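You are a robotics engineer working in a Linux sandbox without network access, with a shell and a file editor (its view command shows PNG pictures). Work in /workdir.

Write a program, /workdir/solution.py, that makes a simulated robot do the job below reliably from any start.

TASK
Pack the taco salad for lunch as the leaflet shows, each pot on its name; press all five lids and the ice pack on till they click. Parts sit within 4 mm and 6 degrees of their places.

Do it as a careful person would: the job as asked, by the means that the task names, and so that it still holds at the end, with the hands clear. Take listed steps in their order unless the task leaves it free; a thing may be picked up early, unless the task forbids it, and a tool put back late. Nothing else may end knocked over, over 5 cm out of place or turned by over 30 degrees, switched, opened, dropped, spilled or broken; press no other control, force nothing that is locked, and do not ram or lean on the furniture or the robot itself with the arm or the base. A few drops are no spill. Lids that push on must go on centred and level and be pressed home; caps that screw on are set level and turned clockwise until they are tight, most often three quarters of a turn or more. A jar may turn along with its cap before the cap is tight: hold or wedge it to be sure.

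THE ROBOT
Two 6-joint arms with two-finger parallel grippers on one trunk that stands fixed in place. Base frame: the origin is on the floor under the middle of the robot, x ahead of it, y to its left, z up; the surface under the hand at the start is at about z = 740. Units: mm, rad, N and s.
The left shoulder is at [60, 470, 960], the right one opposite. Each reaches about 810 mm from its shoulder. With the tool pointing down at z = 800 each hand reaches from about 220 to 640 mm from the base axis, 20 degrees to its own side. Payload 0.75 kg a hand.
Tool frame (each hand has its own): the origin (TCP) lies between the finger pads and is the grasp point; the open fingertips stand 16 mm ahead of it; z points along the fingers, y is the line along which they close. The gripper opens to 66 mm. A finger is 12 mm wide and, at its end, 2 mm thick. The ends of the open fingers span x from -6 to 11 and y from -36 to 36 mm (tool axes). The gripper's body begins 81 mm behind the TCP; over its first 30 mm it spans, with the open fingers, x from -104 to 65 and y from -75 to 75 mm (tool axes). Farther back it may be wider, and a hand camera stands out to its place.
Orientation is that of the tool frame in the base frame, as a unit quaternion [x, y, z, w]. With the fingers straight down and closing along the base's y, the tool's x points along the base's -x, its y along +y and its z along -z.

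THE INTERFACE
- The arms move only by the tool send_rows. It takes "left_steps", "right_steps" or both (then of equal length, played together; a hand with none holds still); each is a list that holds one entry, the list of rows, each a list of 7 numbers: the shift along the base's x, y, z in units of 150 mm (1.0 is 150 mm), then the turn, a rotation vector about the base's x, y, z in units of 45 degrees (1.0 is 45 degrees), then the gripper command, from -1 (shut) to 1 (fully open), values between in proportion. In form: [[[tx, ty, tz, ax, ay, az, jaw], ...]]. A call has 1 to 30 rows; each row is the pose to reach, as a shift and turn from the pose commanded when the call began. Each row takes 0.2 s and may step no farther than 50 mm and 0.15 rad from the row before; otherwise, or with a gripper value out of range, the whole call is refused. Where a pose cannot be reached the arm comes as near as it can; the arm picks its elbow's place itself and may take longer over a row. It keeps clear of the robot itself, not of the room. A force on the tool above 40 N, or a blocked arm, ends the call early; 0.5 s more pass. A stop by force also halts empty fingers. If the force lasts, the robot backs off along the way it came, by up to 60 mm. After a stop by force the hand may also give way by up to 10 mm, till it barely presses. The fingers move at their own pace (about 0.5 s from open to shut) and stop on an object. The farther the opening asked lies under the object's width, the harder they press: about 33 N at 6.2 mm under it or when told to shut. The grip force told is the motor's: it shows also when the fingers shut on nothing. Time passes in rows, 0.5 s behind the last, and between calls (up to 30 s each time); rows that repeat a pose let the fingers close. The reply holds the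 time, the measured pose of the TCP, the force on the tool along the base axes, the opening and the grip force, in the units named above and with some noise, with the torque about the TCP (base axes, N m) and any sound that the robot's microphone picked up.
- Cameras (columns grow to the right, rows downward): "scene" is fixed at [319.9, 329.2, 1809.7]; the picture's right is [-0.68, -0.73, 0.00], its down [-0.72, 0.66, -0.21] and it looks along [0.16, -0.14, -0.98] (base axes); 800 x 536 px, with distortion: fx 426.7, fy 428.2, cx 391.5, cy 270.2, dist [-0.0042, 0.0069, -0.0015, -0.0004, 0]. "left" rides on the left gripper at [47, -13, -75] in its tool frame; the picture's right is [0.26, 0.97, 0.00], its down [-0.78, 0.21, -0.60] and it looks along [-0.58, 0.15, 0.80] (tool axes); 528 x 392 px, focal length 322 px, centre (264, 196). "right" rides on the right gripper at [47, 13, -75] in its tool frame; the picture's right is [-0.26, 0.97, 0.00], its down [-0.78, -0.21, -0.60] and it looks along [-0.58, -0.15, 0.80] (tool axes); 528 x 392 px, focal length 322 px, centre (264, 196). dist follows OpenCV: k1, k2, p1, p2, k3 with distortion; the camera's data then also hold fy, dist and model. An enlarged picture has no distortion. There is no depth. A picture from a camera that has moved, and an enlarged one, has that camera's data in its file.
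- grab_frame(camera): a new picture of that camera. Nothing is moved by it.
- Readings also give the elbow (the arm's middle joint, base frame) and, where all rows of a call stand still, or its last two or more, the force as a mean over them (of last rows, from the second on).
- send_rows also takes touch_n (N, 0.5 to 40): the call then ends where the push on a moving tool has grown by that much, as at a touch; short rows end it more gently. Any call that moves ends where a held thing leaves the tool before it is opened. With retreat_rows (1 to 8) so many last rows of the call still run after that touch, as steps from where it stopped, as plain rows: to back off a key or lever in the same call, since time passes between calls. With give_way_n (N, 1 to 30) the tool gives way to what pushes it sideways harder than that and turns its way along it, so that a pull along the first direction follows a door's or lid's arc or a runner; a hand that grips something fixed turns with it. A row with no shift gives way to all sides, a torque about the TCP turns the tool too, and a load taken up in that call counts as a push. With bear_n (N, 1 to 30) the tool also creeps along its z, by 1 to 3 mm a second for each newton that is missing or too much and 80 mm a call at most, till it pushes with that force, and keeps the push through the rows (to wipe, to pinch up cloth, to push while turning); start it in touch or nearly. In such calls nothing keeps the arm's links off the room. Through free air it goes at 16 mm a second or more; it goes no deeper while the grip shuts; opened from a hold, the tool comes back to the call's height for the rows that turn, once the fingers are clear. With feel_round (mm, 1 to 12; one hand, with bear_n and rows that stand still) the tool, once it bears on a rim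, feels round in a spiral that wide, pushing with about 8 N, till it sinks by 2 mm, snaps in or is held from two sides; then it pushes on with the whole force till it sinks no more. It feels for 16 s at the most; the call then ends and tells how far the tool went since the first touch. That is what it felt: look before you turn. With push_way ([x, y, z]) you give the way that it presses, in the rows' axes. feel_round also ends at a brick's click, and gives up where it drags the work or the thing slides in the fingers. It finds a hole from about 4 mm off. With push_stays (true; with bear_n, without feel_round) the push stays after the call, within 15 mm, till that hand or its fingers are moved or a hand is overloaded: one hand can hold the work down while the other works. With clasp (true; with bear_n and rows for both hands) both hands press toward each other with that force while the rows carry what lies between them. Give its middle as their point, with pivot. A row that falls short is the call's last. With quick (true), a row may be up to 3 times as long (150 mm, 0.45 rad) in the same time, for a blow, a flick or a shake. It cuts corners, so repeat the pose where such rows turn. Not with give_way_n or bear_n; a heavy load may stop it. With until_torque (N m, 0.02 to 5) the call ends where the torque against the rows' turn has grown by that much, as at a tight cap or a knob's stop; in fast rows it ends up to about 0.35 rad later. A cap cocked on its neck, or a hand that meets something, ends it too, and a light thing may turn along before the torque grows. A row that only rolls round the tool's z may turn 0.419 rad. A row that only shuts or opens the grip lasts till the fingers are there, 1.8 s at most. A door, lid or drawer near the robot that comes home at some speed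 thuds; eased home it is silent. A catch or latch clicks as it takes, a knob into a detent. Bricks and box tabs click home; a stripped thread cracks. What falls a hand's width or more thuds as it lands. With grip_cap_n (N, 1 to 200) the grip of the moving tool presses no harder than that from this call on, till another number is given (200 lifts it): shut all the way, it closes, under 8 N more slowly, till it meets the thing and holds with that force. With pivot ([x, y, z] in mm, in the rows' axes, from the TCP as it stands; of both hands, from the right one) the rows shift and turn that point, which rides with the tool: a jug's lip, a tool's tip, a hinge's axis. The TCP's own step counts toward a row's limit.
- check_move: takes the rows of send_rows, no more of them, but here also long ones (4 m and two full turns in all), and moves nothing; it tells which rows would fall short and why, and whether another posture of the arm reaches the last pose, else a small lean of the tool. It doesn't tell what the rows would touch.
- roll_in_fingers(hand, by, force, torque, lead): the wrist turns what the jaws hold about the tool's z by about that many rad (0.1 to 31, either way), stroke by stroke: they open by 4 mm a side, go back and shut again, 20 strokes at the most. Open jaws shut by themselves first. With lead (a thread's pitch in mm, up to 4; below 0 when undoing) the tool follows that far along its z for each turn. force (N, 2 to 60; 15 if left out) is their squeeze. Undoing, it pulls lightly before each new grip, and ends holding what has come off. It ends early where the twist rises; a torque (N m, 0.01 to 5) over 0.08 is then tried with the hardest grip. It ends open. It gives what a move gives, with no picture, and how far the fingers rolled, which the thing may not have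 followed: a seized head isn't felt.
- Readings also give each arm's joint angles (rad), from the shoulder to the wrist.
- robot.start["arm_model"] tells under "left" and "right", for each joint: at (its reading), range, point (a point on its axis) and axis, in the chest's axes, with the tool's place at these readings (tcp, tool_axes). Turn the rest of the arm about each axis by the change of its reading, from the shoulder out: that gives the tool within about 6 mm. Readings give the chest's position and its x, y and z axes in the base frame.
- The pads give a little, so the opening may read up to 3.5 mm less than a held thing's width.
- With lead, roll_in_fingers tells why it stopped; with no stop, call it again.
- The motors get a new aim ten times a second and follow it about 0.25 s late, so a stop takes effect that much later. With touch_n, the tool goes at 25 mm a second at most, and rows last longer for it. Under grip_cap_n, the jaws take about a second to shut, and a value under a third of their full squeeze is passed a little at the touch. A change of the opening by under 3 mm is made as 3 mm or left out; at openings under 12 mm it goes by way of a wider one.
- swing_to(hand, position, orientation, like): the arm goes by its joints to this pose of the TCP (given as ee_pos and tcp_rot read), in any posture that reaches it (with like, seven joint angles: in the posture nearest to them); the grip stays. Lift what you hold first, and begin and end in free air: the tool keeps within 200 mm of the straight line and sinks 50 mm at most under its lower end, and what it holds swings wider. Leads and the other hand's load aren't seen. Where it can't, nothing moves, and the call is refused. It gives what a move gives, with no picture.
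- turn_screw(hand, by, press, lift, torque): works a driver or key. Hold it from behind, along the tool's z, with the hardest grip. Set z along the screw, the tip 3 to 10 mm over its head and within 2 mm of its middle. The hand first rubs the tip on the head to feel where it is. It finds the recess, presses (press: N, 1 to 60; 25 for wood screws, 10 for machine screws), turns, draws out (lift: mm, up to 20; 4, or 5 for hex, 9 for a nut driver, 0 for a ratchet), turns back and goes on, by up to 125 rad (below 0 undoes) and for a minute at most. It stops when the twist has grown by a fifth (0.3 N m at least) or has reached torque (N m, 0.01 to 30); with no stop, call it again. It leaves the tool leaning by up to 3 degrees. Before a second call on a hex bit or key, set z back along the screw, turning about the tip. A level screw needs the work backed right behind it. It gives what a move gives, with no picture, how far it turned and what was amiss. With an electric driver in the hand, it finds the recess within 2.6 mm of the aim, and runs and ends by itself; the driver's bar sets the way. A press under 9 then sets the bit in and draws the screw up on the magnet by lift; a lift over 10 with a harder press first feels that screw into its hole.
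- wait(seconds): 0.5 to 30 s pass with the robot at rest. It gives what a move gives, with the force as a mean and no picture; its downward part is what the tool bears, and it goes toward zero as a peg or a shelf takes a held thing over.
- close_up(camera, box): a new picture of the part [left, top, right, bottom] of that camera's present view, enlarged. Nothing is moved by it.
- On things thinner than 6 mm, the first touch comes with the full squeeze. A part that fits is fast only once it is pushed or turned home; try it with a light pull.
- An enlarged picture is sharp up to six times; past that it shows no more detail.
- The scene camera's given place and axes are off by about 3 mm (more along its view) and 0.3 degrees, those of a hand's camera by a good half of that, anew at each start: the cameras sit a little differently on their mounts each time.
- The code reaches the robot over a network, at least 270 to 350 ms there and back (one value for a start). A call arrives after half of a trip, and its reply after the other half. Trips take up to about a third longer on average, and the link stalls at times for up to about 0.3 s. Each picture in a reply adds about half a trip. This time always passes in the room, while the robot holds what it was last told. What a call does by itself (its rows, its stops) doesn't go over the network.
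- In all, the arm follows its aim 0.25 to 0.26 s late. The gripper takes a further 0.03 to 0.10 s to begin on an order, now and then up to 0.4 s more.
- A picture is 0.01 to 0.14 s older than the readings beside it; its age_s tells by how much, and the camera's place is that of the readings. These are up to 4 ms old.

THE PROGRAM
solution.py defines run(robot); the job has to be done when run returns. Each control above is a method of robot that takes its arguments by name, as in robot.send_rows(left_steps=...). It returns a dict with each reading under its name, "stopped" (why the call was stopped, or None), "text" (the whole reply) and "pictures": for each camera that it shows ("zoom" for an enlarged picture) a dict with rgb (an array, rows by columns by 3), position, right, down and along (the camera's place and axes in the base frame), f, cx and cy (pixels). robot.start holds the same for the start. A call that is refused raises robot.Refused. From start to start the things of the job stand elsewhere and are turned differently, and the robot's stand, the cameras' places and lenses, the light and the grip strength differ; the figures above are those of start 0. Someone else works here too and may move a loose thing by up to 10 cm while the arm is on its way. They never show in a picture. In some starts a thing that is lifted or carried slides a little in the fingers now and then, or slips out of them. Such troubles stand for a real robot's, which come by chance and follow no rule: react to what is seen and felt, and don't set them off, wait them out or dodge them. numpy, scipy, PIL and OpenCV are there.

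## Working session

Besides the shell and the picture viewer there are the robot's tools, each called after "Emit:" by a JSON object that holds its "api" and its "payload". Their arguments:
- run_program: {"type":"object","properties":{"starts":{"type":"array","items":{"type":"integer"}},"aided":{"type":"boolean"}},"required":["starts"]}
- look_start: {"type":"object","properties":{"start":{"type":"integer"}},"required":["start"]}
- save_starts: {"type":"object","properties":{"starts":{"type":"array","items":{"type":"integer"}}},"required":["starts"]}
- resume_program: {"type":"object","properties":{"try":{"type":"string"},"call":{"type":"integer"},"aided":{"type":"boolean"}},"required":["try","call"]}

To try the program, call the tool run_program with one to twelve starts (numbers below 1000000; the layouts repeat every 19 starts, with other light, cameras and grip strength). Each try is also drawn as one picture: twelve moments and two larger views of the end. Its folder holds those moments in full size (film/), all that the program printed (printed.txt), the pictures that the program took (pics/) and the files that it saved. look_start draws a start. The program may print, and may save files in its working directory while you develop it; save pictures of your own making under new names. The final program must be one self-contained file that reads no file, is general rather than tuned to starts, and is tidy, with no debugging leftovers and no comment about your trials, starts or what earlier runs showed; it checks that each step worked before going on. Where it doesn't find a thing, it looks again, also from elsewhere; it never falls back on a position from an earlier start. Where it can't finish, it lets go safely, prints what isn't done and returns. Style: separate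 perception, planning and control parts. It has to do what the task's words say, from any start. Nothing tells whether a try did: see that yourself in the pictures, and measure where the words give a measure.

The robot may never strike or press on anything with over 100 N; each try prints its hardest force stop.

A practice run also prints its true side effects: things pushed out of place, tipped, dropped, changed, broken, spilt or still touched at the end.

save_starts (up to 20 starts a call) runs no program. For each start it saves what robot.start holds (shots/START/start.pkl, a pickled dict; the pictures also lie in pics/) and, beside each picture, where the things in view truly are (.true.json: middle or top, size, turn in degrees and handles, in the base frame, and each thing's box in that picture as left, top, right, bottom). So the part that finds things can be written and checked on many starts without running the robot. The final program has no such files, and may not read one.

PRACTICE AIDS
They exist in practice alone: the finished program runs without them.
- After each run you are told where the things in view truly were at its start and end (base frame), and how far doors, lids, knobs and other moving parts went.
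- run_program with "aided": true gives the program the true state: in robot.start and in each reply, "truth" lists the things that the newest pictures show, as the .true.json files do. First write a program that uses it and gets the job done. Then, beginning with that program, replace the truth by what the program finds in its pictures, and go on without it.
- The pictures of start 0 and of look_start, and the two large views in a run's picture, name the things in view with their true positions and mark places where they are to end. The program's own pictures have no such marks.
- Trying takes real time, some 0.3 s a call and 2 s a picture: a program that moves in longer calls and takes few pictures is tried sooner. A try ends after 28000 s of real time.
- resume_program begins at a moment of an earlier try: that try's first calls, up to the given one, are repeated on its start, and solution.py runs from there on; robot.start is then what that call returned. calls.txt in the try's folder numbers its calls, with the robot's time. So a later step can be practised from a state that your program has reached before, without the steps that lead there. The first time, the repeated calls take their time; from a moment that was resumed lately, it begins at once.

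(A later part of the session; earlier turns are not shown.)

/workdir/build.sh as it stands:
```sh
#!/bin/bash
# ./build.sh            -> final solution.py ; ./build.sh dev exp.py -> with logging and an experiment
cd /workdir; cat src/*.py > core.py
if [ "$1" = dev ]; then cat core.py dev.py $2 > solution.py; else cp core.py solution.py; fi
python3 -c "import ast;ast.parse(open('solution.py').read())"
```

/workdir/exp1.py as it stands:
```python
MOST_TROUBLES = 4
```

```bash
cd /workdir && ./build.sh dev exp1.py; cat src/30* src/35* src/40*
```

```text
# =====================================================================================================
# Perception: pictures, and fitting a part's edges to them
# =====================================================================================================

CHANNELS = {
    'light': lambda r, g, b: (r + g + b) / 3,
    'blue': lambda r, g, b: b,
    'clear': lambda r, g, b: 200 * (b - r) / (r + b + 20),
    'orange': lambda r, g, b: 400 * (r - g) / (r + g + 20),
    'teal': lambda r, g, b: 200 * (g - r) / (r + g + 20),
    'leaf': lambda r, g, b: 200 * (g - b) / (g + b + 20) + 400 * (g - r) / (r + g + 20),
}


class Picture:
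    """An undistorted picture with its camera's pose, and the hulls that are known to block its view."""

    def __init__(self, shot, pose=None):
        self.rgb = np.asarray(shot['rgb'])
        if pose is None:
            pose = pose_of(shot['position'], orthonormal(np.transpose([shot['right'], shot['down'], shot['along']])))
        self.pose = self.told = pose
        self.carrier = self.mount = None
        self.focal = shot['f']
        self.centre = np.array([shot['cx'], shot['cy']]) - 0.5
        self.blocked = np.zeros(self.rgb.shape[:2], np.uint8)
        self._channels = {}

    def fix_to(self, carrier):
        """Note the frame on which the camera rides, so that the picture can follow corrections to it."""
        self.carrier, self.mount = carrier, inverse(carrier.pose) @ self.pose
        return self

    def channel(self, name):
        if name not in self._channels:
            smooth = cv2.GaussianBlur(self.rgb.astype(np.float32), (0, 0), 0.7)
            self._channels[name] = CHANNELS[name](*cv2.split(smooth))
        return self._channels[name]

    def project(self, points):
        local = (points - self.pose[:3, 3]) @ self.pose[:3, :3]
        return self.focal * local[..., :2] / np.maximum(local[..., 2:], 2.0) + self.centre

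    def mask_of(self, hulls, margin):
        """The blocked pixels, with those of these hulls (arrays of points) and a margin in mm round them."""
        mask = self.blocked.copy()
        for hull in hulls:
            depth = (hull - self.pose[:3, 3]) @ self.pose[:3, 2]
            if depth.max() > 10:
                polygon = cv2.convexHull(np.clip(self.project(hull), -2e4, 2e4).astype(np.int32))
                cv2.fillConvexPoly(mask, polygon, 1)
                cv2.polylines(mask, [polygon], True, 1, int(2 * margin * self.focal / depth.max()) + 3)
        return mask

    def shows(self, pixels, mask):
        height, width = mask.shape
        inside = np.all((pixels > 2) & (pixels < [width - 3, height - 3]), axis=-1)
        columns, rows = np.moveaxis(np.where(inside[..., None], pixels, 0).astype(int), -1, 0)
        return inside & (mask[rows, columns] == 0)

    def sees(self, points, mask):
        return self.shows(self.project(points), mask) & ((points - self.pose[:3, 3]) @ self.pose[:3, 2] > 20)


def sample(image, pixels):
    pixels = pixels.astype(np.float32)
    return cv2.remap(image, pixels[..., 0], pixels[..., 1], cv2.INTER_LINEAR, borderMode=cv2.BORDER_REPLICATE)


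@dataclass
class Fit:
    """A pose found in a picture, how firmly the edges hold it and which way they still pull it, and how
    many of the edge points sought were found."""
    pose: np.ndarray
    information: np.ndarray = field(default_factory=lambda: np.zeros((6, 6)))
    pull: np.ndarray = field(default_factory=lambda: np.zeros(6))
    found: int = 0
    sought: int = 0

    @property
    def support(self):
        return self.found / max(self.sought, 1)

    @property
    def merit(self):
        return self.found - (self.sought - self.found) / 2

    def evidence(self, expected):
        return self.pull + self.information @ step_between(expected, self.pose)

    def surprise(self, expected, spread):
        """The squared number of standard deviations between this and a pose expected with that covariance."""
        weighted = np.linalg.solve(np.eye(6) + self.information @ spread, self.evidence(expected))
        left = step_between(expected, self.pose) - spread @ weighted
        return weighted @ spread @ weighted + left @ self.information @ left


def edge_responses(picture, shape, pose, mask, offsets):
    """For each visible edge point: the edge's strength at these pixel offsets across it, and how a pose
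    step moves it across."""
    eye = carry(inverse(pose), picture.pose[:3, 3])
    responses, slopes = [np.zeros((0, len(offsets)))], [np.zeros((0, 6))]
    for edges in shape.edges(eye):
        points = carry(pose, edges.points)
        seen = picture.sees(points, mask)
        if not seen.any():
            continue
        points = points[seen]
        pixels = picture.project(points)
        gain = np.stack([picture.project(points + 0.1 * axis) - pixels for axis in (X, Y, Z)], -1) * 10
        along = unit(np.einsum('nij,nj->ni', gain, edges.along[seen] @ pose[:3, :3].T))
        across = along[:, ::-1] * [1, -1]
        outward = np.einsum('ni,nij,nj->n', across, gain, edges.outward[seen] @ pose[:3, :3].T)
        across *= np.where(outward < 0, -1, 1)[:, None]
        slope = np.einsum('ni,nij->nj', across, gain)
        line = pixels[:, None] + offsets[:, None] * across[:, None]
        image = picture.channel(edges.channel)

        def level(shift):
            shifted = line + np.reshape(shift, (-1, 1, 1)) * across[:, None]
            return sum(sample(image, shifted + k * along[:, None]) for k in (-2, -1, 0, 1, 2)) / 5

        if edges.width:
            gap = edges.width * np.linalg.norm(slope, axis=1) / 2 + 1.5
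            sides = level(gap), level(-gap)
            response = level(0.0) - 0.7 * np.maximum(*sides) - 0.3 * np.minimum(*sides)
        else:
            response = level(1.0) - level(-1.0)
        response = response * edges.sign if edges.sign else np.abs(response)
        responses.append(np.where(picture.shows(line, mask), response / edges.contrast, 0))
        slopes.append(np.c_[slope, np.cross(points - pose[:3, 3], slope)])
    return np.vstack(responses), np.vstack(slopes)


def search_step(response, slopes, offsets, start, spread):
    """The pose step that puts most edge points on edges, by a narrowing random search."""
    random = np.random.default_rng(0)
    merit = np.clip(response, 0, None)
    merit = merit / (merit + 1)
    stiffness = np.linalg.inv(spread)
    rows = np.arange(len(merit))
    steps = np.vstack([np.zeros(6), start + random.normal(size=(1500, 6)) @ np.linalg.cholesky(spread).T])
    for slack in (5, 3, 2, 1, 0):
        wide = maximum_filter1d(merit, 2 * slack + 1) + maximum_filter1d(merit, slack | 1)
        wide[:, [0, -1]] = 0
        columns = np.clip(np.rint(steps @ slopes.T - offsets[0]), 0, len(offsets) - 1).astype(int)
        score = wide[rows, columns].mean(1) - 0.004 * np.sum((steps - start) @ stiffness * (steps - start), 1)
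        best = steps[np.argsort(-score)[:25]]
        near = np.linalg.inv(slopes.T @ slopes / len(slopes) / (0.4 * slack + 0.2) ** 2 + 4 * stiffness)
        steps = np.vstack([best, np.repeat(best, 30, 0) + random.normal(size=(750, 6)) @ np.linalg.cholesky(near).T])
    return best[0]


def fit_pose(picture, shape, guess, spread, hulls=(), margin=1.5):
    """Fit the shape's edges to the picture, starting from a guess with this covariance."""
    mask = picture.mask_of(hulls, margin)
    pose = guess
    for reach in (36, 12):
        offsets = np.arange(-reach, reach + 1.0)
        response, slopes = edge_responses(picture, shape, pose, mask, offsets)
        if len(slopes) < 8:
            return Fit(guess)
        pose = nudged(pose, search_step(response, slopes, offsets, step_between(pose, guess), spread))
    stiffness = np.linalg.inv(spread)
    offsets = np.arange(-3.5, 3.6, 0.5)
    for tolerance in (1.5, 1.0, 0.7):
        response, slopes = edge_responses(picture, shape, pose, mask, offsets)
        if len(slopes) < 8:
            return Fit(guess)
        peaks = 1 + np.argmax((response * np.exp(-(offsets / (3 * tolerance)) ** 2))[:, 1:-1], 1)
        before, peak, after = (response[np.arange(len(peaks)), peaks + k] for k in (-1, 0, 1))
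        shifts = offsets[peaks] + 0.5 * np.clip((before - after) / np.minimum(2 * (before + after) - 4 * peak, -1e-6), -1, 1)
        strength = np.where(peak > 0.5, np.minimum(peak, 1.5) / 1.5, 0)
        home, step = step_between(pose, guess), np.zeros(6)
        for _ in range(6):
            misses = shifts - slopes @ step
            weights = strength / (1 + (misses / tolerance) ** 2) ** 2
            information = slopes.T @ (slopes * weights[:, None])
            step = np.linalg.solve(information + stiffness, slopes.T @ (weights * shifts) + stiffness @ home)
        pose = nudged(pose, step)
    return Fit(pose, information, slopes.T @ (weights * shifts) - information @ step,
               int(np.sum((np.abs(misses) < 1.2) & (peak > 0.7))), len(misses))


# =====================================================================================================
# Perception: what is known of the poses, and how well
# =====================================================================================================

class Frame:
    """An estimated pose, kept in the frame of the base that it rides on. Its error is a step in its own axes."""

    def __init__(self, local=None):
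        self.local, self.base = local, None

    @property
    def pose(self):
        return self.local if self.base is None else self.base.pose @ self.local

    @property
    def root(self):
        return self if self.base is None else self.base.root

    def rides_on(self, other):
        return self is other or (self.base is not None and self.base.rides_on(other))

    def effect(self, point):
        return lever(self.pose, point)

    def correct(self, step):
        self.local = self.local @ pose_of(step[:3], turn(step[3:]))


class Part(Frame):
    def __init__(self, name, shape):
        super().__init__()
        self.name, self.shape = name, shape
        self.checked = False        # whether it has been seen to sit well on its base

    def distance(self, points):
        return self.shape.distance(carry(inverse(self.pose), points))


class Hand(Frame):
    """Where a hand truly is, from its readings and a model of their error.

    The parameters: a shift in the base frame, a shift in the tool frame, offsets of the six joints, further
    offsets of the joints that only turn the hand, and a small pose step that holds near this posture alone.
    """
    SPREAD = np.diag(np.square(np.r_[4, 4, 4, 2, 2, 2, np.full(6, 0.6 * DEG), np.array([0.3, 0.5, 0.5, 4, 4, 5]) * DEG,
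                                     np.full(3, 0.6), np.full(3, 0.15 * DEG)]))

    def __init__(self, chain):
        super().__init__()
        self.chain = chain
        self.values = np.zeros(len(self.SPREAD))
        self.joints = self.reading = None
        self.seen_at = np.zeros(6)

    def error(self, joints, values=None):
        """The pose step from the read pose of the hand to the true one."""
        values = self.values if values is None else values
        read = self.chain.forward(joints)
        position = self.chain.forward(joints + values[6:12])[:3, 3] + values[:3] + read[:3, :3] @ values[3:6]
        rotation = self.chain.forward(joints + values[6:12] + values[12:18])[:3, :3]
        return step_between(read, pose_of(position, rotation)) + values[18:]

    def take(self, joints, reading):
        self.joints, self.reading = joints, reading
        self.local = nudged(reading, self.error(joints))

    def effect(self, point):
        error = self.error(self.joints)
        slopes = np.transpose([(self.error(self.joints, self.values + 1e-4 * axis) - error) / 1e-4
                               for axis in np.eye(len(self.values))])
        return lever(pose_of(self.pose[:3, 3]), point) @ slopes

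    def correct(self, step):
        self.values = self.values + step
        self.take(self.joints, self.reading)

    def fade(self):
        """Forget of the local pose step as much as the arm has moved since the last call; return the shares kept."""
        kept = np.ones(len(self.values))
        kept[18:] = np.exp(-np.linalg.norm(self.joints - self.seen_at) / 0.8)
        self.seen_at = self.joints
        self.correct(self.values * (kept - 1))
        return kept


class Filter:
    """One Kalman filter for the errors of all frames, so that each picture corrects both hand and part."""

    def __init__(self):
        self.slots, self.spread = {}, np.zeros((0, 0))

    def loosen(self, frame, spread, kept=1.0):
        """Add to a frame's covariance, after scaling down its old error."""
        if frame not in self.slots:
            self.slots[frame] = slice(len(self.spread), len(self.spread) + len(spread))
            self.spread = np.pad(self.spread, (0, len(spread)))
        slot = self.slots[frame]
        self.spread[slot] *= np.reshape(kept, (-1, 1))
        self.spread[:, slot] *= kept
        self.spread[slot, slot] += spread

    def slopes(self, frame, point):
        """How the errors move something that rides on this frame at this point."""
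        slopes = np.zeros((6, len(self.spread)))
        while frame is not None:
            slopes[:, self.slots[frame]] = frame.effect(point)
            frame = frame.base
        return slopes

    def update(self, slopes, information, evidence, noise):
        """Take in a measurement, given in information form and with this further noise."""
        reach = self.spread @ slopes.T
        gain = reach @ np.linalg.inv(np.eye(6) + information @ (slopes @ reach + noise))
        self.spread = self.spread - gain @ information @ reach.T
        self.spread = (self.spread + self.spread.T) / 2
        for frame, slot in self.slots.items():
            frame.correct(gain[slot] @ evidence)


# =====================================================================================================
# Perception: searching the table
# =====================================================================================================

WORK_AREA = np.array([[200.0, -520], [860, 620]])
LOOKING_DOWN = np.array([[0, -1.0, 0], [-1, 0, 0], [0, 0, -1]])
SCAN_SCALE, SEARCH_SCALE = 0.8, 2.4         # mm a pixel
COLOUR_TOLERANCE = np.array([0.25, 0.15, 0.17])


def table_grid(z, scale):
    x, y = np.meshgrid(*(np.arange(high, low, -scale) for low, high in WORK_AREA.T), indexing='ij')
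    return np.dstack([x, y, np.full_like(x, z)])


def view_from_above(pictures):
    """Pictures from one place, joined and turned as if the camera had looked straight down.
    Each is laid over those before it, with their exposure."""
    eye, points = pictures[0].pose[:3, 3], table_grid(TABLE, SCAN_SCALE)
    rgb, blocked = np.zeros(points.shape, np.uint8), np.ones(points.shape[:2], np.uint8)
    for picture in pictures:
        shown = picture.sees(points, picture.blocked) & pictures[0].sees(points, pictures[0].blocked)
        colours, overlap = sample(picture.rgb, picture.project(points)), shown & (blocked == 0)
        gain = (rgb[overlap].mean(0) + 1) / (colours[overlap].mean(0) + 1) if overlap.any() else 1
        rgb[shown], blocked[shown] = np.minimum(colours[shown] * gain, 255), 0
    cy, cx = (WORK_AREA[1] - eye[:2]) / SCAN_SCALE + 0.5
    view = Picture(dict(rgb=rgb, f=(eye[2] - TABLE) / SCAN_SCALE, cx=cx, cy=cy), pose_of(eye, LOOKING_DOWN))
    view.blocked = blocked
    return view


def scan_table(robot, camera, whole):
    """A sharp view from above of all that this picture shows of the table, made of enlarged pictures."""
    size = np.array(whole.rgb.shape[1::-1])
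    grid = table_grid(TABLE, 50)
    grid = grid[whole.sees(grid, whole.blocked)]
    pixels = whole.project(grid)
    zoom = np.median((grid - whole.pose[:3, 3]) @ whole.pose[:3, 2]) / whole.focal / SCAN_SCALE
    tile = size / np.clip(zoom, 1, 5)
    low, span = pixels.min(0), np.maximum(np.ptp(pixels, axis=0) - tile, 0)
    counts = np.ceil(span / (0.94 * tile)).astype(int) + 1
    pictures = [whole]
    for corner in itertools.product(*map(np.linspace, low, low + span, counts)):
        corner = np.minimum(corner, size - tile)
        if np.any(np.all((pixels >= corner) & (pixels <= corner + tile), 1)):
            box = [int(value) for value in np.r_[corner, corner + tile]]
            pictures.append(Picture(robot.close_up(camera=camera, box=box)['pictures']['zoom']))
            pictures[-1].pose = whole.pose @ inverse(whole.told) @ pictures[-1].told
    return view_from_above(pictures)


def colour_likeness(view, colour):
    """How near each pixel is to this colour, which is given against that of the wooden table."""
    red, green, blue = cv2.split(np.log(cv2.GaussianBlur(view.rgb, (0, 0), 2) + np.float32(12)))
    colours = np.dstack([(red + green + blue) / 3, red - green, green - blue])
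    wood = (view.blocked == 0) & np.all((colours > [4.1, 0.05, 0.15]) & (colours < [5.5, 0.45, 0.75]), -1)
    table = np.median(colours[wood][::20], 0) if wood.any() else np.array([4.85, 0.2, 0.4])
    tolerance = COLOUR_TOLERANCE + 0.15 * np.abs(colour)
    return 1 / (1 + np.sum(((colours - table - colour) / tolerance) ** 2, -1, dtype=np.float32) / 4) ** 2


def sharp_steps(view):
    """How much of a sharp edge between wood and wood each pixel shows; the soft grain counts for little."""
    light = np.log(view.channel('light') + 12)
    wood = cv2.erode(colour_likeness(view, (-0.1, 0, 0)), np.ones((9, 9))) > 0.3
    return np.minimum(np.abs(light - cv2.GaussianBlur(light, (0, 0), 2)) / 0.025, 1) * wood


def likely_poses(view, shape, floor, hulls):
    """The few poses on this floor at which the view looks most like the part, leaving out these hulls.
    A part without a colour of its own is sought by its outline."""
    half, corner, height = shape.face
    points = table_grid(floor + height, SEARCH_SCALE)
    likeness = sharp_steps(view) if shape.colour is None else colour_likeness(view, shape.colour)
    likeness = sample(cv2.blur(likeness, (3, 3)), view.project(points)) * view.sees(points, view.mask_of(hulls, 0))
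    reach = int((np.hypot(*half) + 12) / SEARCH_SCALE)
    patch = np.moveaxis(np.mgrid[reach:-reach - 1:-1, reach:-reach - 1:-1], 0, -1) * SEARCH_SCALE
    yaws = [0.0] if len(shape.turns) > 2 else np.arange(0, np.pi, (2 if shape.colour is None else 5) * DEG)
    scores = []
    for yaw in yaws:
        outside = outline_distance(patch @ turn(Z * yaw)[:2, :2], half, corner)
        inner = np.abs(outside) < 2.2 if shape.colour is None else (outside < -1) & (outside > -22)
        outer = (outside > 4) & (outside < 11)
        scores.append(cv2.filter2D(likeness, -1, inner / inner.sum() - outer / outer.sum(), borderType=cv2.BORDER_CONSTANT))
    best, poses = np.max(scores, 0), []
    for _ in range(4):
        row, column = np.unravel_index(np.argmax(best), best.shape)
        if best[row, column] > 0.1:
            yaw = yaws[np.argmax([score[row, column] for score in scores])]
            poses.append((best[row, column], flat_pose([*points[row, column, :2], floor], yaw)))
        best[np.linalg.norm(points - points[row, column], axis=-1) < 1.2 * half[0]] = 0
    return poses


def printed(word, width):
    """The word in bold letters, as ink on a label of 160 x 52 pixels."""
    ink = cv2.putText(np.zeros((80, 360), np.uint8), word, (10, 60), cv2.FONT_HERSHEY_SIMPLEX, 2, 255, 8)
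    left, top, length, height = cv2.boundingRect(ink)
    scale = width / length
    warp = np.array([[scale, 0, 80 - scale * (left + length / 2)], [0, scale, 26 - scale * (top + height / 2)]])
    return cv2.GaussianBlur(cv2.warpAffine(ink.astype(np.float32), warp, (160, 52)), (0, 0), 2)


def label_scores(picture, holder):
    """How well each of the holder's labels (rows) reads as each filling's name (columns)."""
    pose = holder.pose
    x, y = np.meshgrid(np.arange(-20, 20, 0.25), np.arange(6.5, -6.5, -0.25))
    scores = np.zeros((4, 4))
    for row, well in enumerate(Holder.wells):
        points = np.dstack([x + well[0], y + well[1] + Holder.label_shift, np.full_like(x, Holder.label_z)])
        shown = holder.shape.shows_in_well(points, well, carry(inverse(pose), picture.pose[:3, 3]))
        shown &= picture.sees(carry(pose, points), picture.blocked)
        if shown.mean() > 0.5:
            light = sample(picture.channel('light'), picture.project(carry(pose, points)))[shown]
            for column, word in enumerate(FILLINGS):
                inks = [np.roll(printed(word, width), shift, 1)[shown] for width in range(136, 157, 4) for shift in (-3, 0, 3)]
                scores[row, column] = max(unit(ink - ink.mean()) @ unit(light.mean() - light) for ink in inks)
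    return scores


def read_names(scores):
    """The name on each of the holder's labels, from their scores in several pictures."""
    means = np.sum(scores, 0) / np.maximum(np.count_nonzero(scores, 0), 1)
    order = max(itertools.permutations(range(4)), key=lambda order: means[range(4), order].sum())
    if np.sort(means[range(4), order])[1] < 0.45:
        raise Trouble('the labels on the holder cannot be read')
    return [list(FILLINGS)[index] for index in order]
```

```bash
cd /workdir && cat src/45* src/50*
```

```text
# =====================================================================================================
# Perception: the things of the job, and what pictures tell about them
# =====================================================================================================

SEARCH_MARGIN = spread_of(1, 1, 0.3, 0.3)
LEAST_SUPPORT = 0.55
MOST_SURPRISE = 25.0
IN_FINGERS = np.diag(np.square([0.8, 0.3, 0.8, 0.5 * DEG, 1 * DEG, 0.5 * DEG]))       # in the tool's axes
SLID_IN_FINGERS = np.diag(np.square([5, 0.5, 5, 2 * DEG, 9 * DEG, 2 * DEG]))


def doubt_about(shape, sideways, height, tilt):
    return spread_of(sideways, height, tilt, min(sideways / shape.half[0] / DEG, 20))


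def fit_noise(picture, shape, fit):
    """The part of a fit's error that more edge points would not lessen. It is largest along the line of sight."""
    sight = fit.pose[:3, 3] - picture.pose[:3, 3]
    distance = np.linalg.norm(sight)
    blur = (0.1 + 0.3 * distance / picture.focal) * (1 + 180 * (1 - fit.support) ** 2 / np.sqrt(fit.found))
    noise = spread_of(blur, blur, *[0.1 + blur / shape.half[0] / DEG / 2] * 2)
    noise[:3, :3] += np.outer(sight, sight) * (blur / 2 / min(shape.half)) ** 2
    return noise


def find_mount(arm):
    """Where the camera sits on the hand, from the open fingers in its picture; None if they do not show."""
    picture = Picture(arm.grab_frame(), HAND_CAMERA[arm.side])
    fit = fit_pose(picture, Fingers(arm.opening), np.eye(4), spread_of(2, 2, 0.25, 0.25))
    return inverse(fit.pose) @ HAND_CAMERA[arm.side] if fit.support > 0.6 else None


class World:
    def __init__(self, hands):
        self.tub, self.holder = Part('tub', Tub()), Part('holder', Holder())
        self.pots = {name: Part(f'{name.lower()} pot', Pot(colour)) for name, colour in FILLINGS.items()}
        self.lids = [Part('pot lid', PotLid()) for _ in self.pots]
        self.fork, self.tub_lid, self.ice = Part('fork', Fork()), Part('tub lid', TubLid()), Part('ice pack', IcePack())
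        self.boards = [Part('grey board', Board((145.0, 85.0), (0.12, -0.26, -0.43))), Part('wooden board', Board((110.0, 80.0)))]
        self.everything = [self.tub_lid, self.holder, self.tub, *self.lids, self.ice, self.fork, *self.pots.values(), *self.boards]
        self.filter, self.scene = Filter(), Frame()
        for hand in hands:
            self.filter.loosen(hand, Hand.SPREAD)

    @property
    def parts(self):
        """All that lies at a known place and is not in a hand."""
        return [part for part in self.everything if part.local is not None and isinstance(part.root, Part)]

    def others(self, part):
        return [other for other in self.parts if not other.rides_on(part)]

    def put(self, part, pose, spread, base=None):
        """Start the part's estimate anew."""
        part.base, part.local = base, pose if base is None else inverse(base.pose) @ pose
        part.checked = False
        self.filter.loosen(part, spread, kept=0)

    def put_in_hand(self, part, hand, grip):
        """The pads have squared and centred the part that was taken with this grip."""
        held = inverse(hand.pose) @ part.pose
        pinch = carry(held, grip[:3, 3])
        squared = pose_of(pinch * [1, 0, 1], turn(np.cross(held[:3, :3] @ grip[:3, 1], Y))) @ pose_of(-pinch) @ held
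        to_part = lever(inverse(squared), np.zeros(3))
        self.put(part, hand.pose @ squared, to_part @ IN_FINGERS @ to_part.T, hand)

    def jostle(self, part):
        """Something touched the part, so that the large parts under it may have slid a little."""
        while part is not None:
            if part.shape.large:
                self.filter.loosen(part, doubt_about(part.shape, 1, 0, 0))
            part = part.base

    # ---- pictures

    def photograph(self, arm):
        """A picture from a hand camera, with the fingers masked."""
        picture = Picture(arm.grab_frame())
        kept = arm.hand.fade()
        self.filter.loosen(arm.hand, Hand.SPREAD * (1 - kept ** 2), kept)
        picture.pose = arm.pose @ arm.mount
        picture.blocked = picture.mask_of([carry(arm.pose, hull) for hull in finger_hulls(arm.opening)], 1.0)
        return picture.fix_to(arm.hand)

    def scan_by_hand(self, arm):
        return scan_table(arm.robot, arm.side, self.photograph(arm)).fix_to(arm.hand)

    def scan_by_scene_camera(self, robot):
        picture = Picture(robot.grab_frame(camera='scene')['pictures']['scene'])
        if self.scene.local is None:
            self.scene.local = picture.told
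            self.filter.loosen(self.scene, spread_of(4, 8, 0.35, 0.35))
        picture.pose = self.scene.pose
        return scan_table(robot, 'scene', picture).fix_to(self.scene)

    # ---- measuring

    def appearance(self, part):
        """The part's edges, with those of what sits well on the holder, less what other parts hide."""
        if isinstance(part.root, Hand):
            return part.shape
        members = [part] + [other for other in self.parts if part is self.holder and other.checked
                            and other is not part and other.rides_on(part)]
        bystanders = [other for other in self.parts if other not in members + self.boards + [self.tub]
                      and apart(other.pose, part.pose) < other.shape.half[0] + part.shape.half[0] + 30]
        to_part = inverse(part.pose)
        return Group(*([(other.shape, to_part @ other.pose) for other in parts] for parts in (members, bystanders)))

    def held_hulls(self, part):
        loads = [other for other in self.everything if other is not part and isinstance(other.root, Hand)]
        return [hull for load in loads for hull in load.shape.hulls(load.pose)]

    def doubts(self, part):
        """The ways in which the part may be farther from its estimate than was thought: (frame, covariance)."""
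        doubts = [(part, np.zeros((6, 6)))]
        if isinstance(part.root, Hand):
            to_part = lever(inverse(part.local), np.zeros(3))
            return doubts + [(part, to_part @ SLID_IN_FINGERS @ to_part.T * scale) for scale in (0.1, 1)]
        doubts.append((part.root, doubt_about(part.root.shape, 7, 0, 0)))
        if part.base is not None or not part.shape.large:
            doubts.append((part, doubt_about(part.shape, 5, 5, 3 if part.shape.large else 9)))
        return doubts

    def slopes(self, picture, part, point):
        return self.filter.slopes(part, point) - self.filter.slopes(picture.carrier, point)

    def absorb(self, picture, part, fit):
        noise = fit_noise(picture, part.shape, fit)
        swing = 0.12 * angle_between(part.pose[:3, 2], fit.pose[:3, 2])
        noise += np.diag(np.repeat([swing * np.linalg.norm(fit.pose[:3, 3] - picture.pose[:3, 3]), swing], 3) ** 2)
        self.filter.update(self.slopes(picture, part, fit.pose[:3, 3]), fit.information, fit.evidence(part.pose), noise)
        picture.pose = picture.carrier.pose @ picture.mount

    def measure(self, picture, part):
        """Correct the estimates from the part's edges near where it is expected. Returns True if it is
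        seen there, False if it is not, and None if too little of that place is in view to tell."""
        shape, pose, hulls = self.appearance(part), part.pose, self.held_hulls(part)
        slopes = self.slopes(picture, part, pose[:3, 3])
        options = []
        for frame, doubt in self.doubts(part):
            effect = frame.effect(pose[:3, 3])
            spread = slopes @ self.filter.spread @ slopes.T + effect @ doubt @ effect.T
            fit = fit_pose(picture, shape, pose, 2 * spread + SEARCH_MARGIN, hulls)
            if not options and fit.sought < 20:
                return None
            if fit.support >= LEAST_SUPPORT and fit.found >= 15:
                surprise = fit.surprise(pose, spread + fit_noise(picture, part.shape, fit))
                options.append((fit, max(surprise, MOST_SURPRISE), frame, doubt))
                if fit.support > 0.93 and surprise < MOST_SURPRISE:
                    break
            else:
                options.append((Fit(pose), np.inf, frame, doubt))
        best = max(option[0].merit for option in options)
        if best <= 0:
            return False
        fit, _, frame, doubt = min((option for option in options if option[0].merit > 0.9 * best), key=lambda option: option[1])
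        self.filter.loosen(frame, doubt)
        self.absorb(picture, part, fit)
        return True

    # ---- finding

    def landmark(self, part):
        """What shows best where this loose part is: itself, or the topmost large part on it."""
        return next((other for other in (self.tub_lid, self.holder) if other.rides_on(part)), part)

    def find(self, view, part, found):
        """Seek a loose part all over the view, apart from those found already; return whether it is there."""
        mark = self.landmark(part)
        shape = mark.shape if mark is part else self.appearance(mark)
        floor = mark.pose[2, 3] if mark is not part else TABLE if part.shape.large else TABLE + 5
        hulls = [hull for other in found if other not in self.boards for hull in other.shape.hulls(other.pose)]
        options = []
        for score, pose in likely_poses(view, mark.shape, floor, hulls):
            slopes = self.filter.slopes(view.carrier, pose[:3, 3])
            camera = slopes @ self.filter.spread @ slopes.T
            sight = (pose - view.pose)[:3, 3] / (pose - view.pose)[2, 3]
            spread = spread_of(5, 2, 0.2, 3) + block_diag(np.outer(sight, sight) * camera[2, 2], camera[3:, 3:])
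            for yaw in (0, np.pi)[:1 + (len(mark.shape.turns) <= 2)]:
                fit = fit_pose(view, shape, pose @ spin(yaw), spread, hulls if part in self.boards else ())
                as_before = mark.local is not None and fit.pose[:3, 0] @ mark.pose[:3, 0] > 0
                if fit.found >= 25 and score + fit.support > mark.shape.least_match:
                    options.append((score + fit.support + 0.06 * as_before, fit))
        if not options:
            return False
        fit = max(options, key=lambda option: option[0])[1]
        pose = flat_pose([*fit.pose[:2, 3], floor], yaw_of(fit.pose))
        if mark is not part:
            pose = levelled(pose @ inverse(mark.pose) @ part.pose)
        self.put(part, pose, doubt_about(part.shape, 100, *((0.3, 0.05) if part.shape.large else (3, 1))))
        self.absorb(view, mark, fit)
        return True

    def find_all(self, view, missing):
        """Look for these loose parts, first where they were and then everywhere; return those still missing."""
        missing = [part for part in missing if part.local is None or not self.measure(view, self.landmark(part))]
        for part in list(missing):
            if self.find(view, part, [other for other in self.parts if other.root not in missing]):
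                missing.remove(part)
        return missing


# =====================================================================================================
# Control: kinematics, and motion that allows for the joints' friction
# =====================================================================================================

JOINTS = [0, 1, 3, 4, 5, 6]         # the entries of the joint readings that move
FULL_OPENING = 66.0
JOINT_PLAY = np.array([3.3, 14, 8.5, 2, 6.5, 3]) / 1000     # how far a joint trails its command, rad
JOINT_STIFFNESS = np.array([250, 350, 300, 80, 120, 40]) * 1000.0   # N mm / rad
ENCODER_STEP = 0.0015
JOINT_MARGIN = np.array([0.12, 0.035, 0.12, 0.12, 0.12, 0.2])
LEAST_BEND = 0.38                   # of the elbow
LEAST_WRIST_BEND = 0.12
STAND_FRONT, STAND_TOP = 180.0, 865.0       # of the robot's own stand, which the hand has to keep off
OPEN_HAND = hand_points(FULL_OPENING)


class Chain:
    """Forward and inverse kinematics of an arm, from the robot's own model of it."""

    def __init__(self, model, chest):
        self.home = np.array(model['at'])[JOINTS]
        self.limits = np.array(model['range'])[JOINTS]
        self.points = carry(chest, model['point'])[JOINTS]
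        self.axes = unit(np.array(model['axis'])[JOINTS] @ chest[:3, :3].T)
        self.tool = chest @ pose_of(model['tcp'], orthonormal(np.transpose(model['tool_axes'])))
        self.shoulder = self.points[1]

    def links(self, joints):
        link = np.eye(4)
        for point, axis, angle in zip(self.points, self.axes, joints - self.home):
            rotation = turn(axis * angle)
            link = link @ pose_of(point - rotation @ point, rotation)
            yield link

    def forward(self, joints):
        return list(self.links(joints))[-1] @ self.tool

    def jacobian(self, joints):
        links = list(self.links(joints))
        tip = (links[-1] @ self.tool)[:3, 3]
        axes = np.array([link[:3, :3] @ axis for link, axis in zip(links, self.axes)])
        points = np.array([carry(link, point) for link, point in zip(links, self.points)])
        return np.c_[np.cross(axes, tip - points), axes].T

    def solve(self, pose):
        """The elbow-up joint angles of a pose, or None if it is beyond the arm's length."""
        axes = self.axes
        upper, fore = self.points[2] - self.shoulder, self.points[4] - self.points[2]
        motion = pose @ inverse(self.tool)
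        wrist = carry(motion, self.points[4]) - self.shoulder
        cosine = (wrist @ wrist - upper @ upper - fore @ fore) / (2 * np.linalg.norm(upper) * np.linalg.norm(fore))
        if abs(cosine) >= 1:
            return None
        change = np.zeros(6)
        change[0] = angle_about(axes[0], upper + fore, wrist)
        change[2] = np.arccos(cosine) - angle_between(upper, fore)
        waist, elbow = turn(axes[0] * change[0]), turn(axes[2] * change[2])
        change[1] = angle_about(axes[1], upper + elbow @ fore, waist.T @ wrist)
        rest = (waist @ turn(axes[1] * change[1]) @ elbow).T @ motion[:3, :3]
        forearm, hand = axes[3] * np.sign(axes[3] @ fore), axes[5] * np.sign(axes[5] @ self.tool[:3, 2])
        change[4] = angle_between(forearm, rest @ hand) - angle_between(forearm, hand)
        pitch = turn(axes[4] * change[4])
        change[3] = angle_about(axes[3], pitch @ hand, rest @ hand)
        change[5] = turn_vector((turn(axes[3] * change[3]) @ pitch).T @ rest) @ axes[5]
        return wrapped(self.home + change)

    def comfortable(self, joints):
        """Whether these angles keep clear of the joints' ends and of the singular postures."""
        return bool(joints is not None and np.all(joints > self.limits[:, 0] + JOINT_MARGIN)
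                    and np.all(joints < self.limits[:, 1] - JOINT_MARGIN)
                    and joints[2] > LEAST_BEND and joints[4] > LEAST_WRIST_BEND and abs(joints[3]) < 1.45)


class Friction:
    """Each joint comes to rest at command + bias - play * direction; both are tracked as the arm moves."""

    def __init__(self):
        self.state = np.c_[[0, 0.015, 0, 0, 0, 0], JOINT_PLAY]
        self.spread = np.array([np.diag([0.01 ** 2, (0.3 * play + 0.001) ** 2]) for play in JOINT_PLAY])

    def lead(self, directions):
        """How far the command has to be ahead of the joints for them to move in these directions."""
        return self.state[:, 1] * directions - self.state[:, 0]

    def learn(self, lags, directions, slid, travel):
        for joint, (lag, direction) in enumerate(zip(lags, directions)):
            self.spread[joint] += np.diag([0.0004 ** 2 + (0.015 * travel) ** 2, 0.0001 ** 2])
            bias, play = self.state[joint]
            if not slid[joint]:
                if abs(lag - bias) <= play:
                    continue
                direction = np.sign(bias - lag)
            slope = np.array([1.0, -direction])
            gain = self.spread[joint] @ slope / (slope @ self.spread[joint] @ slope + 0.0015 ** 2)
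            self.state[joint] += gain * (lag - slope @ self.state[joint])
            self.state[joint, 1] = np.clip(self.state[joint, 1], 0.1 * JOINT_PLAY[joint], 3 * JOINT_PLAY[joint])
            self.spread[joint] -= np.outer(gain, slope @ self.spread[joint])


class Arm:
    """One arm. All poses given to it or asked of it are true poses of the hand, as far as they are known."""

    def __init__(self, robot, side):
        self.robot, self.side = robot, side
        start = robot.start
        self.chain = Chain(start['arm_model'][side], pose_of(start['chest position'], np.transpose(start['chest axes'])))
        self.hand = Hand(self.chain)
        self.friction = Friction()
        self.mount = HAND_CAMERA[side]
        self.jaw = FULL_OPENING
        self.grip = self.load = None        # how the fingers are set on a part, and that part once it is lifted
        self.clicks = 0
        self.parked = False
        self.take(start)
        self.command = self.hand.reading

    def take(self, reply):
        def value(name):
            return reply[f'{self.side}_{name}']

        reading = pose_of(value('ee_pos'), Rotation.from_quat(value('tcp_rot')).as_matrix())
        solved = self.chain.solve(reading)
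        read = np.array(value('joint angles'))[JOINTS]
        self.hand.take(solved if solved is not None and np.abs(solved - read).max() < 0.02 else read, reading)
        self.opening = value('gripper_width')
        self.force = np.array(reply.get(f'{self.side}_mean force', value('force')))
        self.listen(reply)

    def listen(self, reply):
        self.clicks += any(sound in reply['text'] for sound in ('snap', 'click'))

    @property
    def pose(self):
        return self.hand.pose

    @property
    def joints(self):
        return self.hand.joints

    @property
    def holding(self):
        """Whether the fingers stand as wide as what they were set on."""
        return self.grip is not None and -4.5 < self.opening - self.grip.handle.width < 3

    def joints_for(self, pose, rounds=3):
        """The joint readings at which the hand truly has this pose, or None."""
        joints = self.chain.solve(pose)
        if joints is None:
            joints = self.chain.solve(pose_of(0.85 * pose[:3, 3] + 0.15 * self.chain.shoulder, pose[:3, :3]))
        for _ in range(rounds):
            if joints is not None:
                joints = self.chain.solve(nudged(pose, -self.hand.error(joints)))
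        return joints

    def strain(self, pose):
        """How awkward the pose is for this arm; infinite if it is out of reach."""
        joints = self.joints_for(pose, 1)
        if not self.chain.comfortable(joints):
            return np.inf
        if pose[0, 3] < STAND_FRONT + 150:
            points = carry(self.chain.forward(joints), OPEN_HAND)
            if np.any((points[:, 0] < STAND_FRONT) & (points[:, 2] < STAND_TOP)):
                return np.inf
        return (max(0.8 - joints[2], 0) / 0.25) ** 2 + (max(0.5 - joints[4], 0) / 0.2) ** 2 + (joints[5] / 2.5) ** 2

    def within_reach(self, pose):
        """The pose, drawn toward the shoulder or pushed away from it as little as it takes to reach it."""
        inward = unit((self.chain.shoulder - pose[:3, 3]) * [1, 1, 0])
        for shift in sorted(np.arange(-120, 160, 4), key=abs):
            shifted = pose_of(pose[:3, 3] + shift * inward, pose[:3, :3])
            if self.strain(shifted) < np.inf:
                return shifted
        raise Trouble(f'the {self.side} arm cannot take that pose')

    def grab_frame(self):
        reply = self.robot.grab_frame(camera=self.side)
        self.listen(reply)
        return reply['pictures'][self.side]

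    def play(self, commands, **options):
        """Send these commanded poses as rows, splitting steps that are too long for one."""
        poses, last = [], self.command
        for pose in commands:
            step = step_between(last, pose)
            count = int(max(np.linalg.norm(step[:3]) / 48, np.linalg.norm(step[3:]) / 0.145)) + 1
            poses += [nudged(last, step * (k + 1) / count) for k in range(count)]
            last = pose
        jaw = float(np.clip(2 * self.jaw / FULL_OPENING - 1, -1, 1))
        self.parked = False
        for batch in np.array_split(poses, len(poses) // 25 + 1):
            steps = [step_between(self.command, pose) / np.repeat([150, 45 * DEG], 3) for pose in batch]
            reply = self.robot.send_rows(**{f'{self.side}_steps': [[[*map(float, step), jaw] for step in steps]]}, **options)
            self.take(reply)
            self.command = batch[-1]
            if reply['stopped'] or 'out of reach' in reply['text']:
                self.command = self.chain.forward(self.joints + self.friction.lead(0))
                self.friction.spread[:, 0, 0] += 0.02 ** 2
                raise Trouble(f'the {self.side} arm stopped: {reply["stopped"] or "out of reach"}')

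    def follow(self, path, free=True):
        """Move the joints along this path, leading each by its friction, and leave them at rest.
        A move through free air also teaches the friction."""
        start = anchor = self.joints
        commands, directions = [], np.zeros(6)
        for joints in path:
            moving = np.abs(joints - anchor) > 0.5 * ENCODER_STEP
            directions = np.where(moving, np.sign(joints - anchor), directions)
            anchor = np.where(moving, joints, anchor)
            commands.append(joints + self.friction.lead(directions))
        resting = path[-1] + self.friction.lead(0.3 * directions)
        self.play([self.chain.forward(joints) for joints in commands + [commands[-1]] * 2 + [resting] * 2])
        if free:
            slid = (directions != 0) & (np.abs(self.joints - start) > 1.5 * ENCODER_STEP)
            self.friction.learn(self.joints - commands[-1], directions, slid, np.abs(path[-1] - start)[:3].max())

    def path_to(self, poses):
        path = [self.joints_for(pose) for pose in poses]
        if any(joints is None or np.any(np.clip(joints, *self.chain.limits.T) != joints) or joints[2] < 0.25 for joints in path):
            raise Trouble(f'the {self.side} arm cannot reach that far')
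        return path

    def line(self, goal, pace=15.0, free=True):
        """Move straight to the goal, by about `pace` mm a row."""
        start = self.pose
        step = step_between(start, goal)
        count = int(max(np.linalg.norm(step[:3]), 200 * np.linalg.norm(step[3:])) / pace) + 1
        self.follow(self.path_to([nudged(start, step * (k + 1) / count) for k in range(count)]), free)

    def travel(self, goal):
        """Swing round the shoulder to the goal, no lower than the straight way there."""
        start, first, last = self.pose, self.joints, self.path_to([goal])[0]
        length = max(np.linalg.norm(goal[:3, 3] - start[:3, 3]) / 28, np.abs(last - first).max() / 0.1)
        path = []
        for share in (1 - np.cos(np.linspace(0, np.pi, int(1.3 * length) + 3)[1:-1])) / 2:
            joints = first + share * (last - first)
            height = nudged(self.chain.forward(joints), self.hand.error(joints))[2, 3]
            sag = start[2, 3] + share * (goal[2, 3] - start[2, 3]) - height
            lifted = self.chain.solve(raised(self.chain.forward(joints), max(sag, 0)))
            path.append(lifted if self.chain.comfortable(lifted) and np.abs(lifted - joints).max() < 0.3 else joints)
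        self.follow(path + [last])

    def settle(self, goal, tolerance=0.8, point=FINGER_END, tries=4):
        """Go to the goal and correct till this point of the hand is within the tolerance (mm) sideways."""
        for _ in range(tries):
            miss = carry(goal, point) - carry(self.pose, point)
            turned = np.linalg.norm(step_between(self.pose, goal)[3:])
            if np.linalg.norm(miss * [1, 1, 0.5]) < tolerance and turned < tolerance * 0.8 * DEG:
                break
            self.line(goal, pace=10)

    def lower(self, goal, stride=5.0):
        """Go down toward the goal in short moves till something stops the hand; return the height left."""
        left = self.pose[2, 3] - goal[2, 3]
        while left > 1:
            aim = left - left / np.ceil(left / stride)
            self.line(raised(goal, aim), pace=4, free=False)
            before, left = left, self.pose[2, 3] - goal[2, 3]
            if before - left < 0.4 * (before - aim):
                self.push(goal, 6)
                before, left = left, self.pose[2, 3] - goal[2, 3]
                if before - left < 0.8:
                    break
        return left

    def push(self, over, force):
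        """Press straight down with this force, while the hand keeps its place over that pose."""
        joints = self.path_to([raised(over, self.pose[2, 3] - over[2, 3])])[0]
        jacobian = self.chain.jacobian(joints)
        sinking = np.linalg.solve(jacobian, np.r_[-Z, 0, 0, 0])
        torques = jacobian.T @ np.r_[-force * Z, np.cross(over[:3, :3] @ FINGER_END, -force * Z)]
        lead = self.friction.lead(np.clip(sinking / 0.0005, -1, 1))
        self.play([self.chain.forward(joints + lead + torques / JOINT_STIFFNESS)] * 4)

    def set_jaw(self, opening, squeeze=200):
        if opening != self.jaw:
            self.jaw = opening
            self.play([self.command] * 4, grip_cap_n=squeeze)

    def park_pose(self):
        return pose_of(self.chain.shoulder + [215, 30 * np.sign(self.chain.shoulder[1]), 70], hand_rotation(0, 0))

    def park(self):
        """Swing out to the arm's own side, clear of the table. This also makes the command known again."""
        pose, like = self.park_pose(), np.zeros(7)
        like[JOINTS] = self.chain.solve(pose)
        self.take(self.robot.swing_to(hand=self.side, position=pose[:3, 3].tolist(), like=like.tolist(),
                                      orientation=Rotation.from_matrix(pose[:3, :3]).as_quat().tolist()))
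        self.command, self.parked = pose, True
        self.friction.spread[:, 0, 0] += 0.005 ** 2
```

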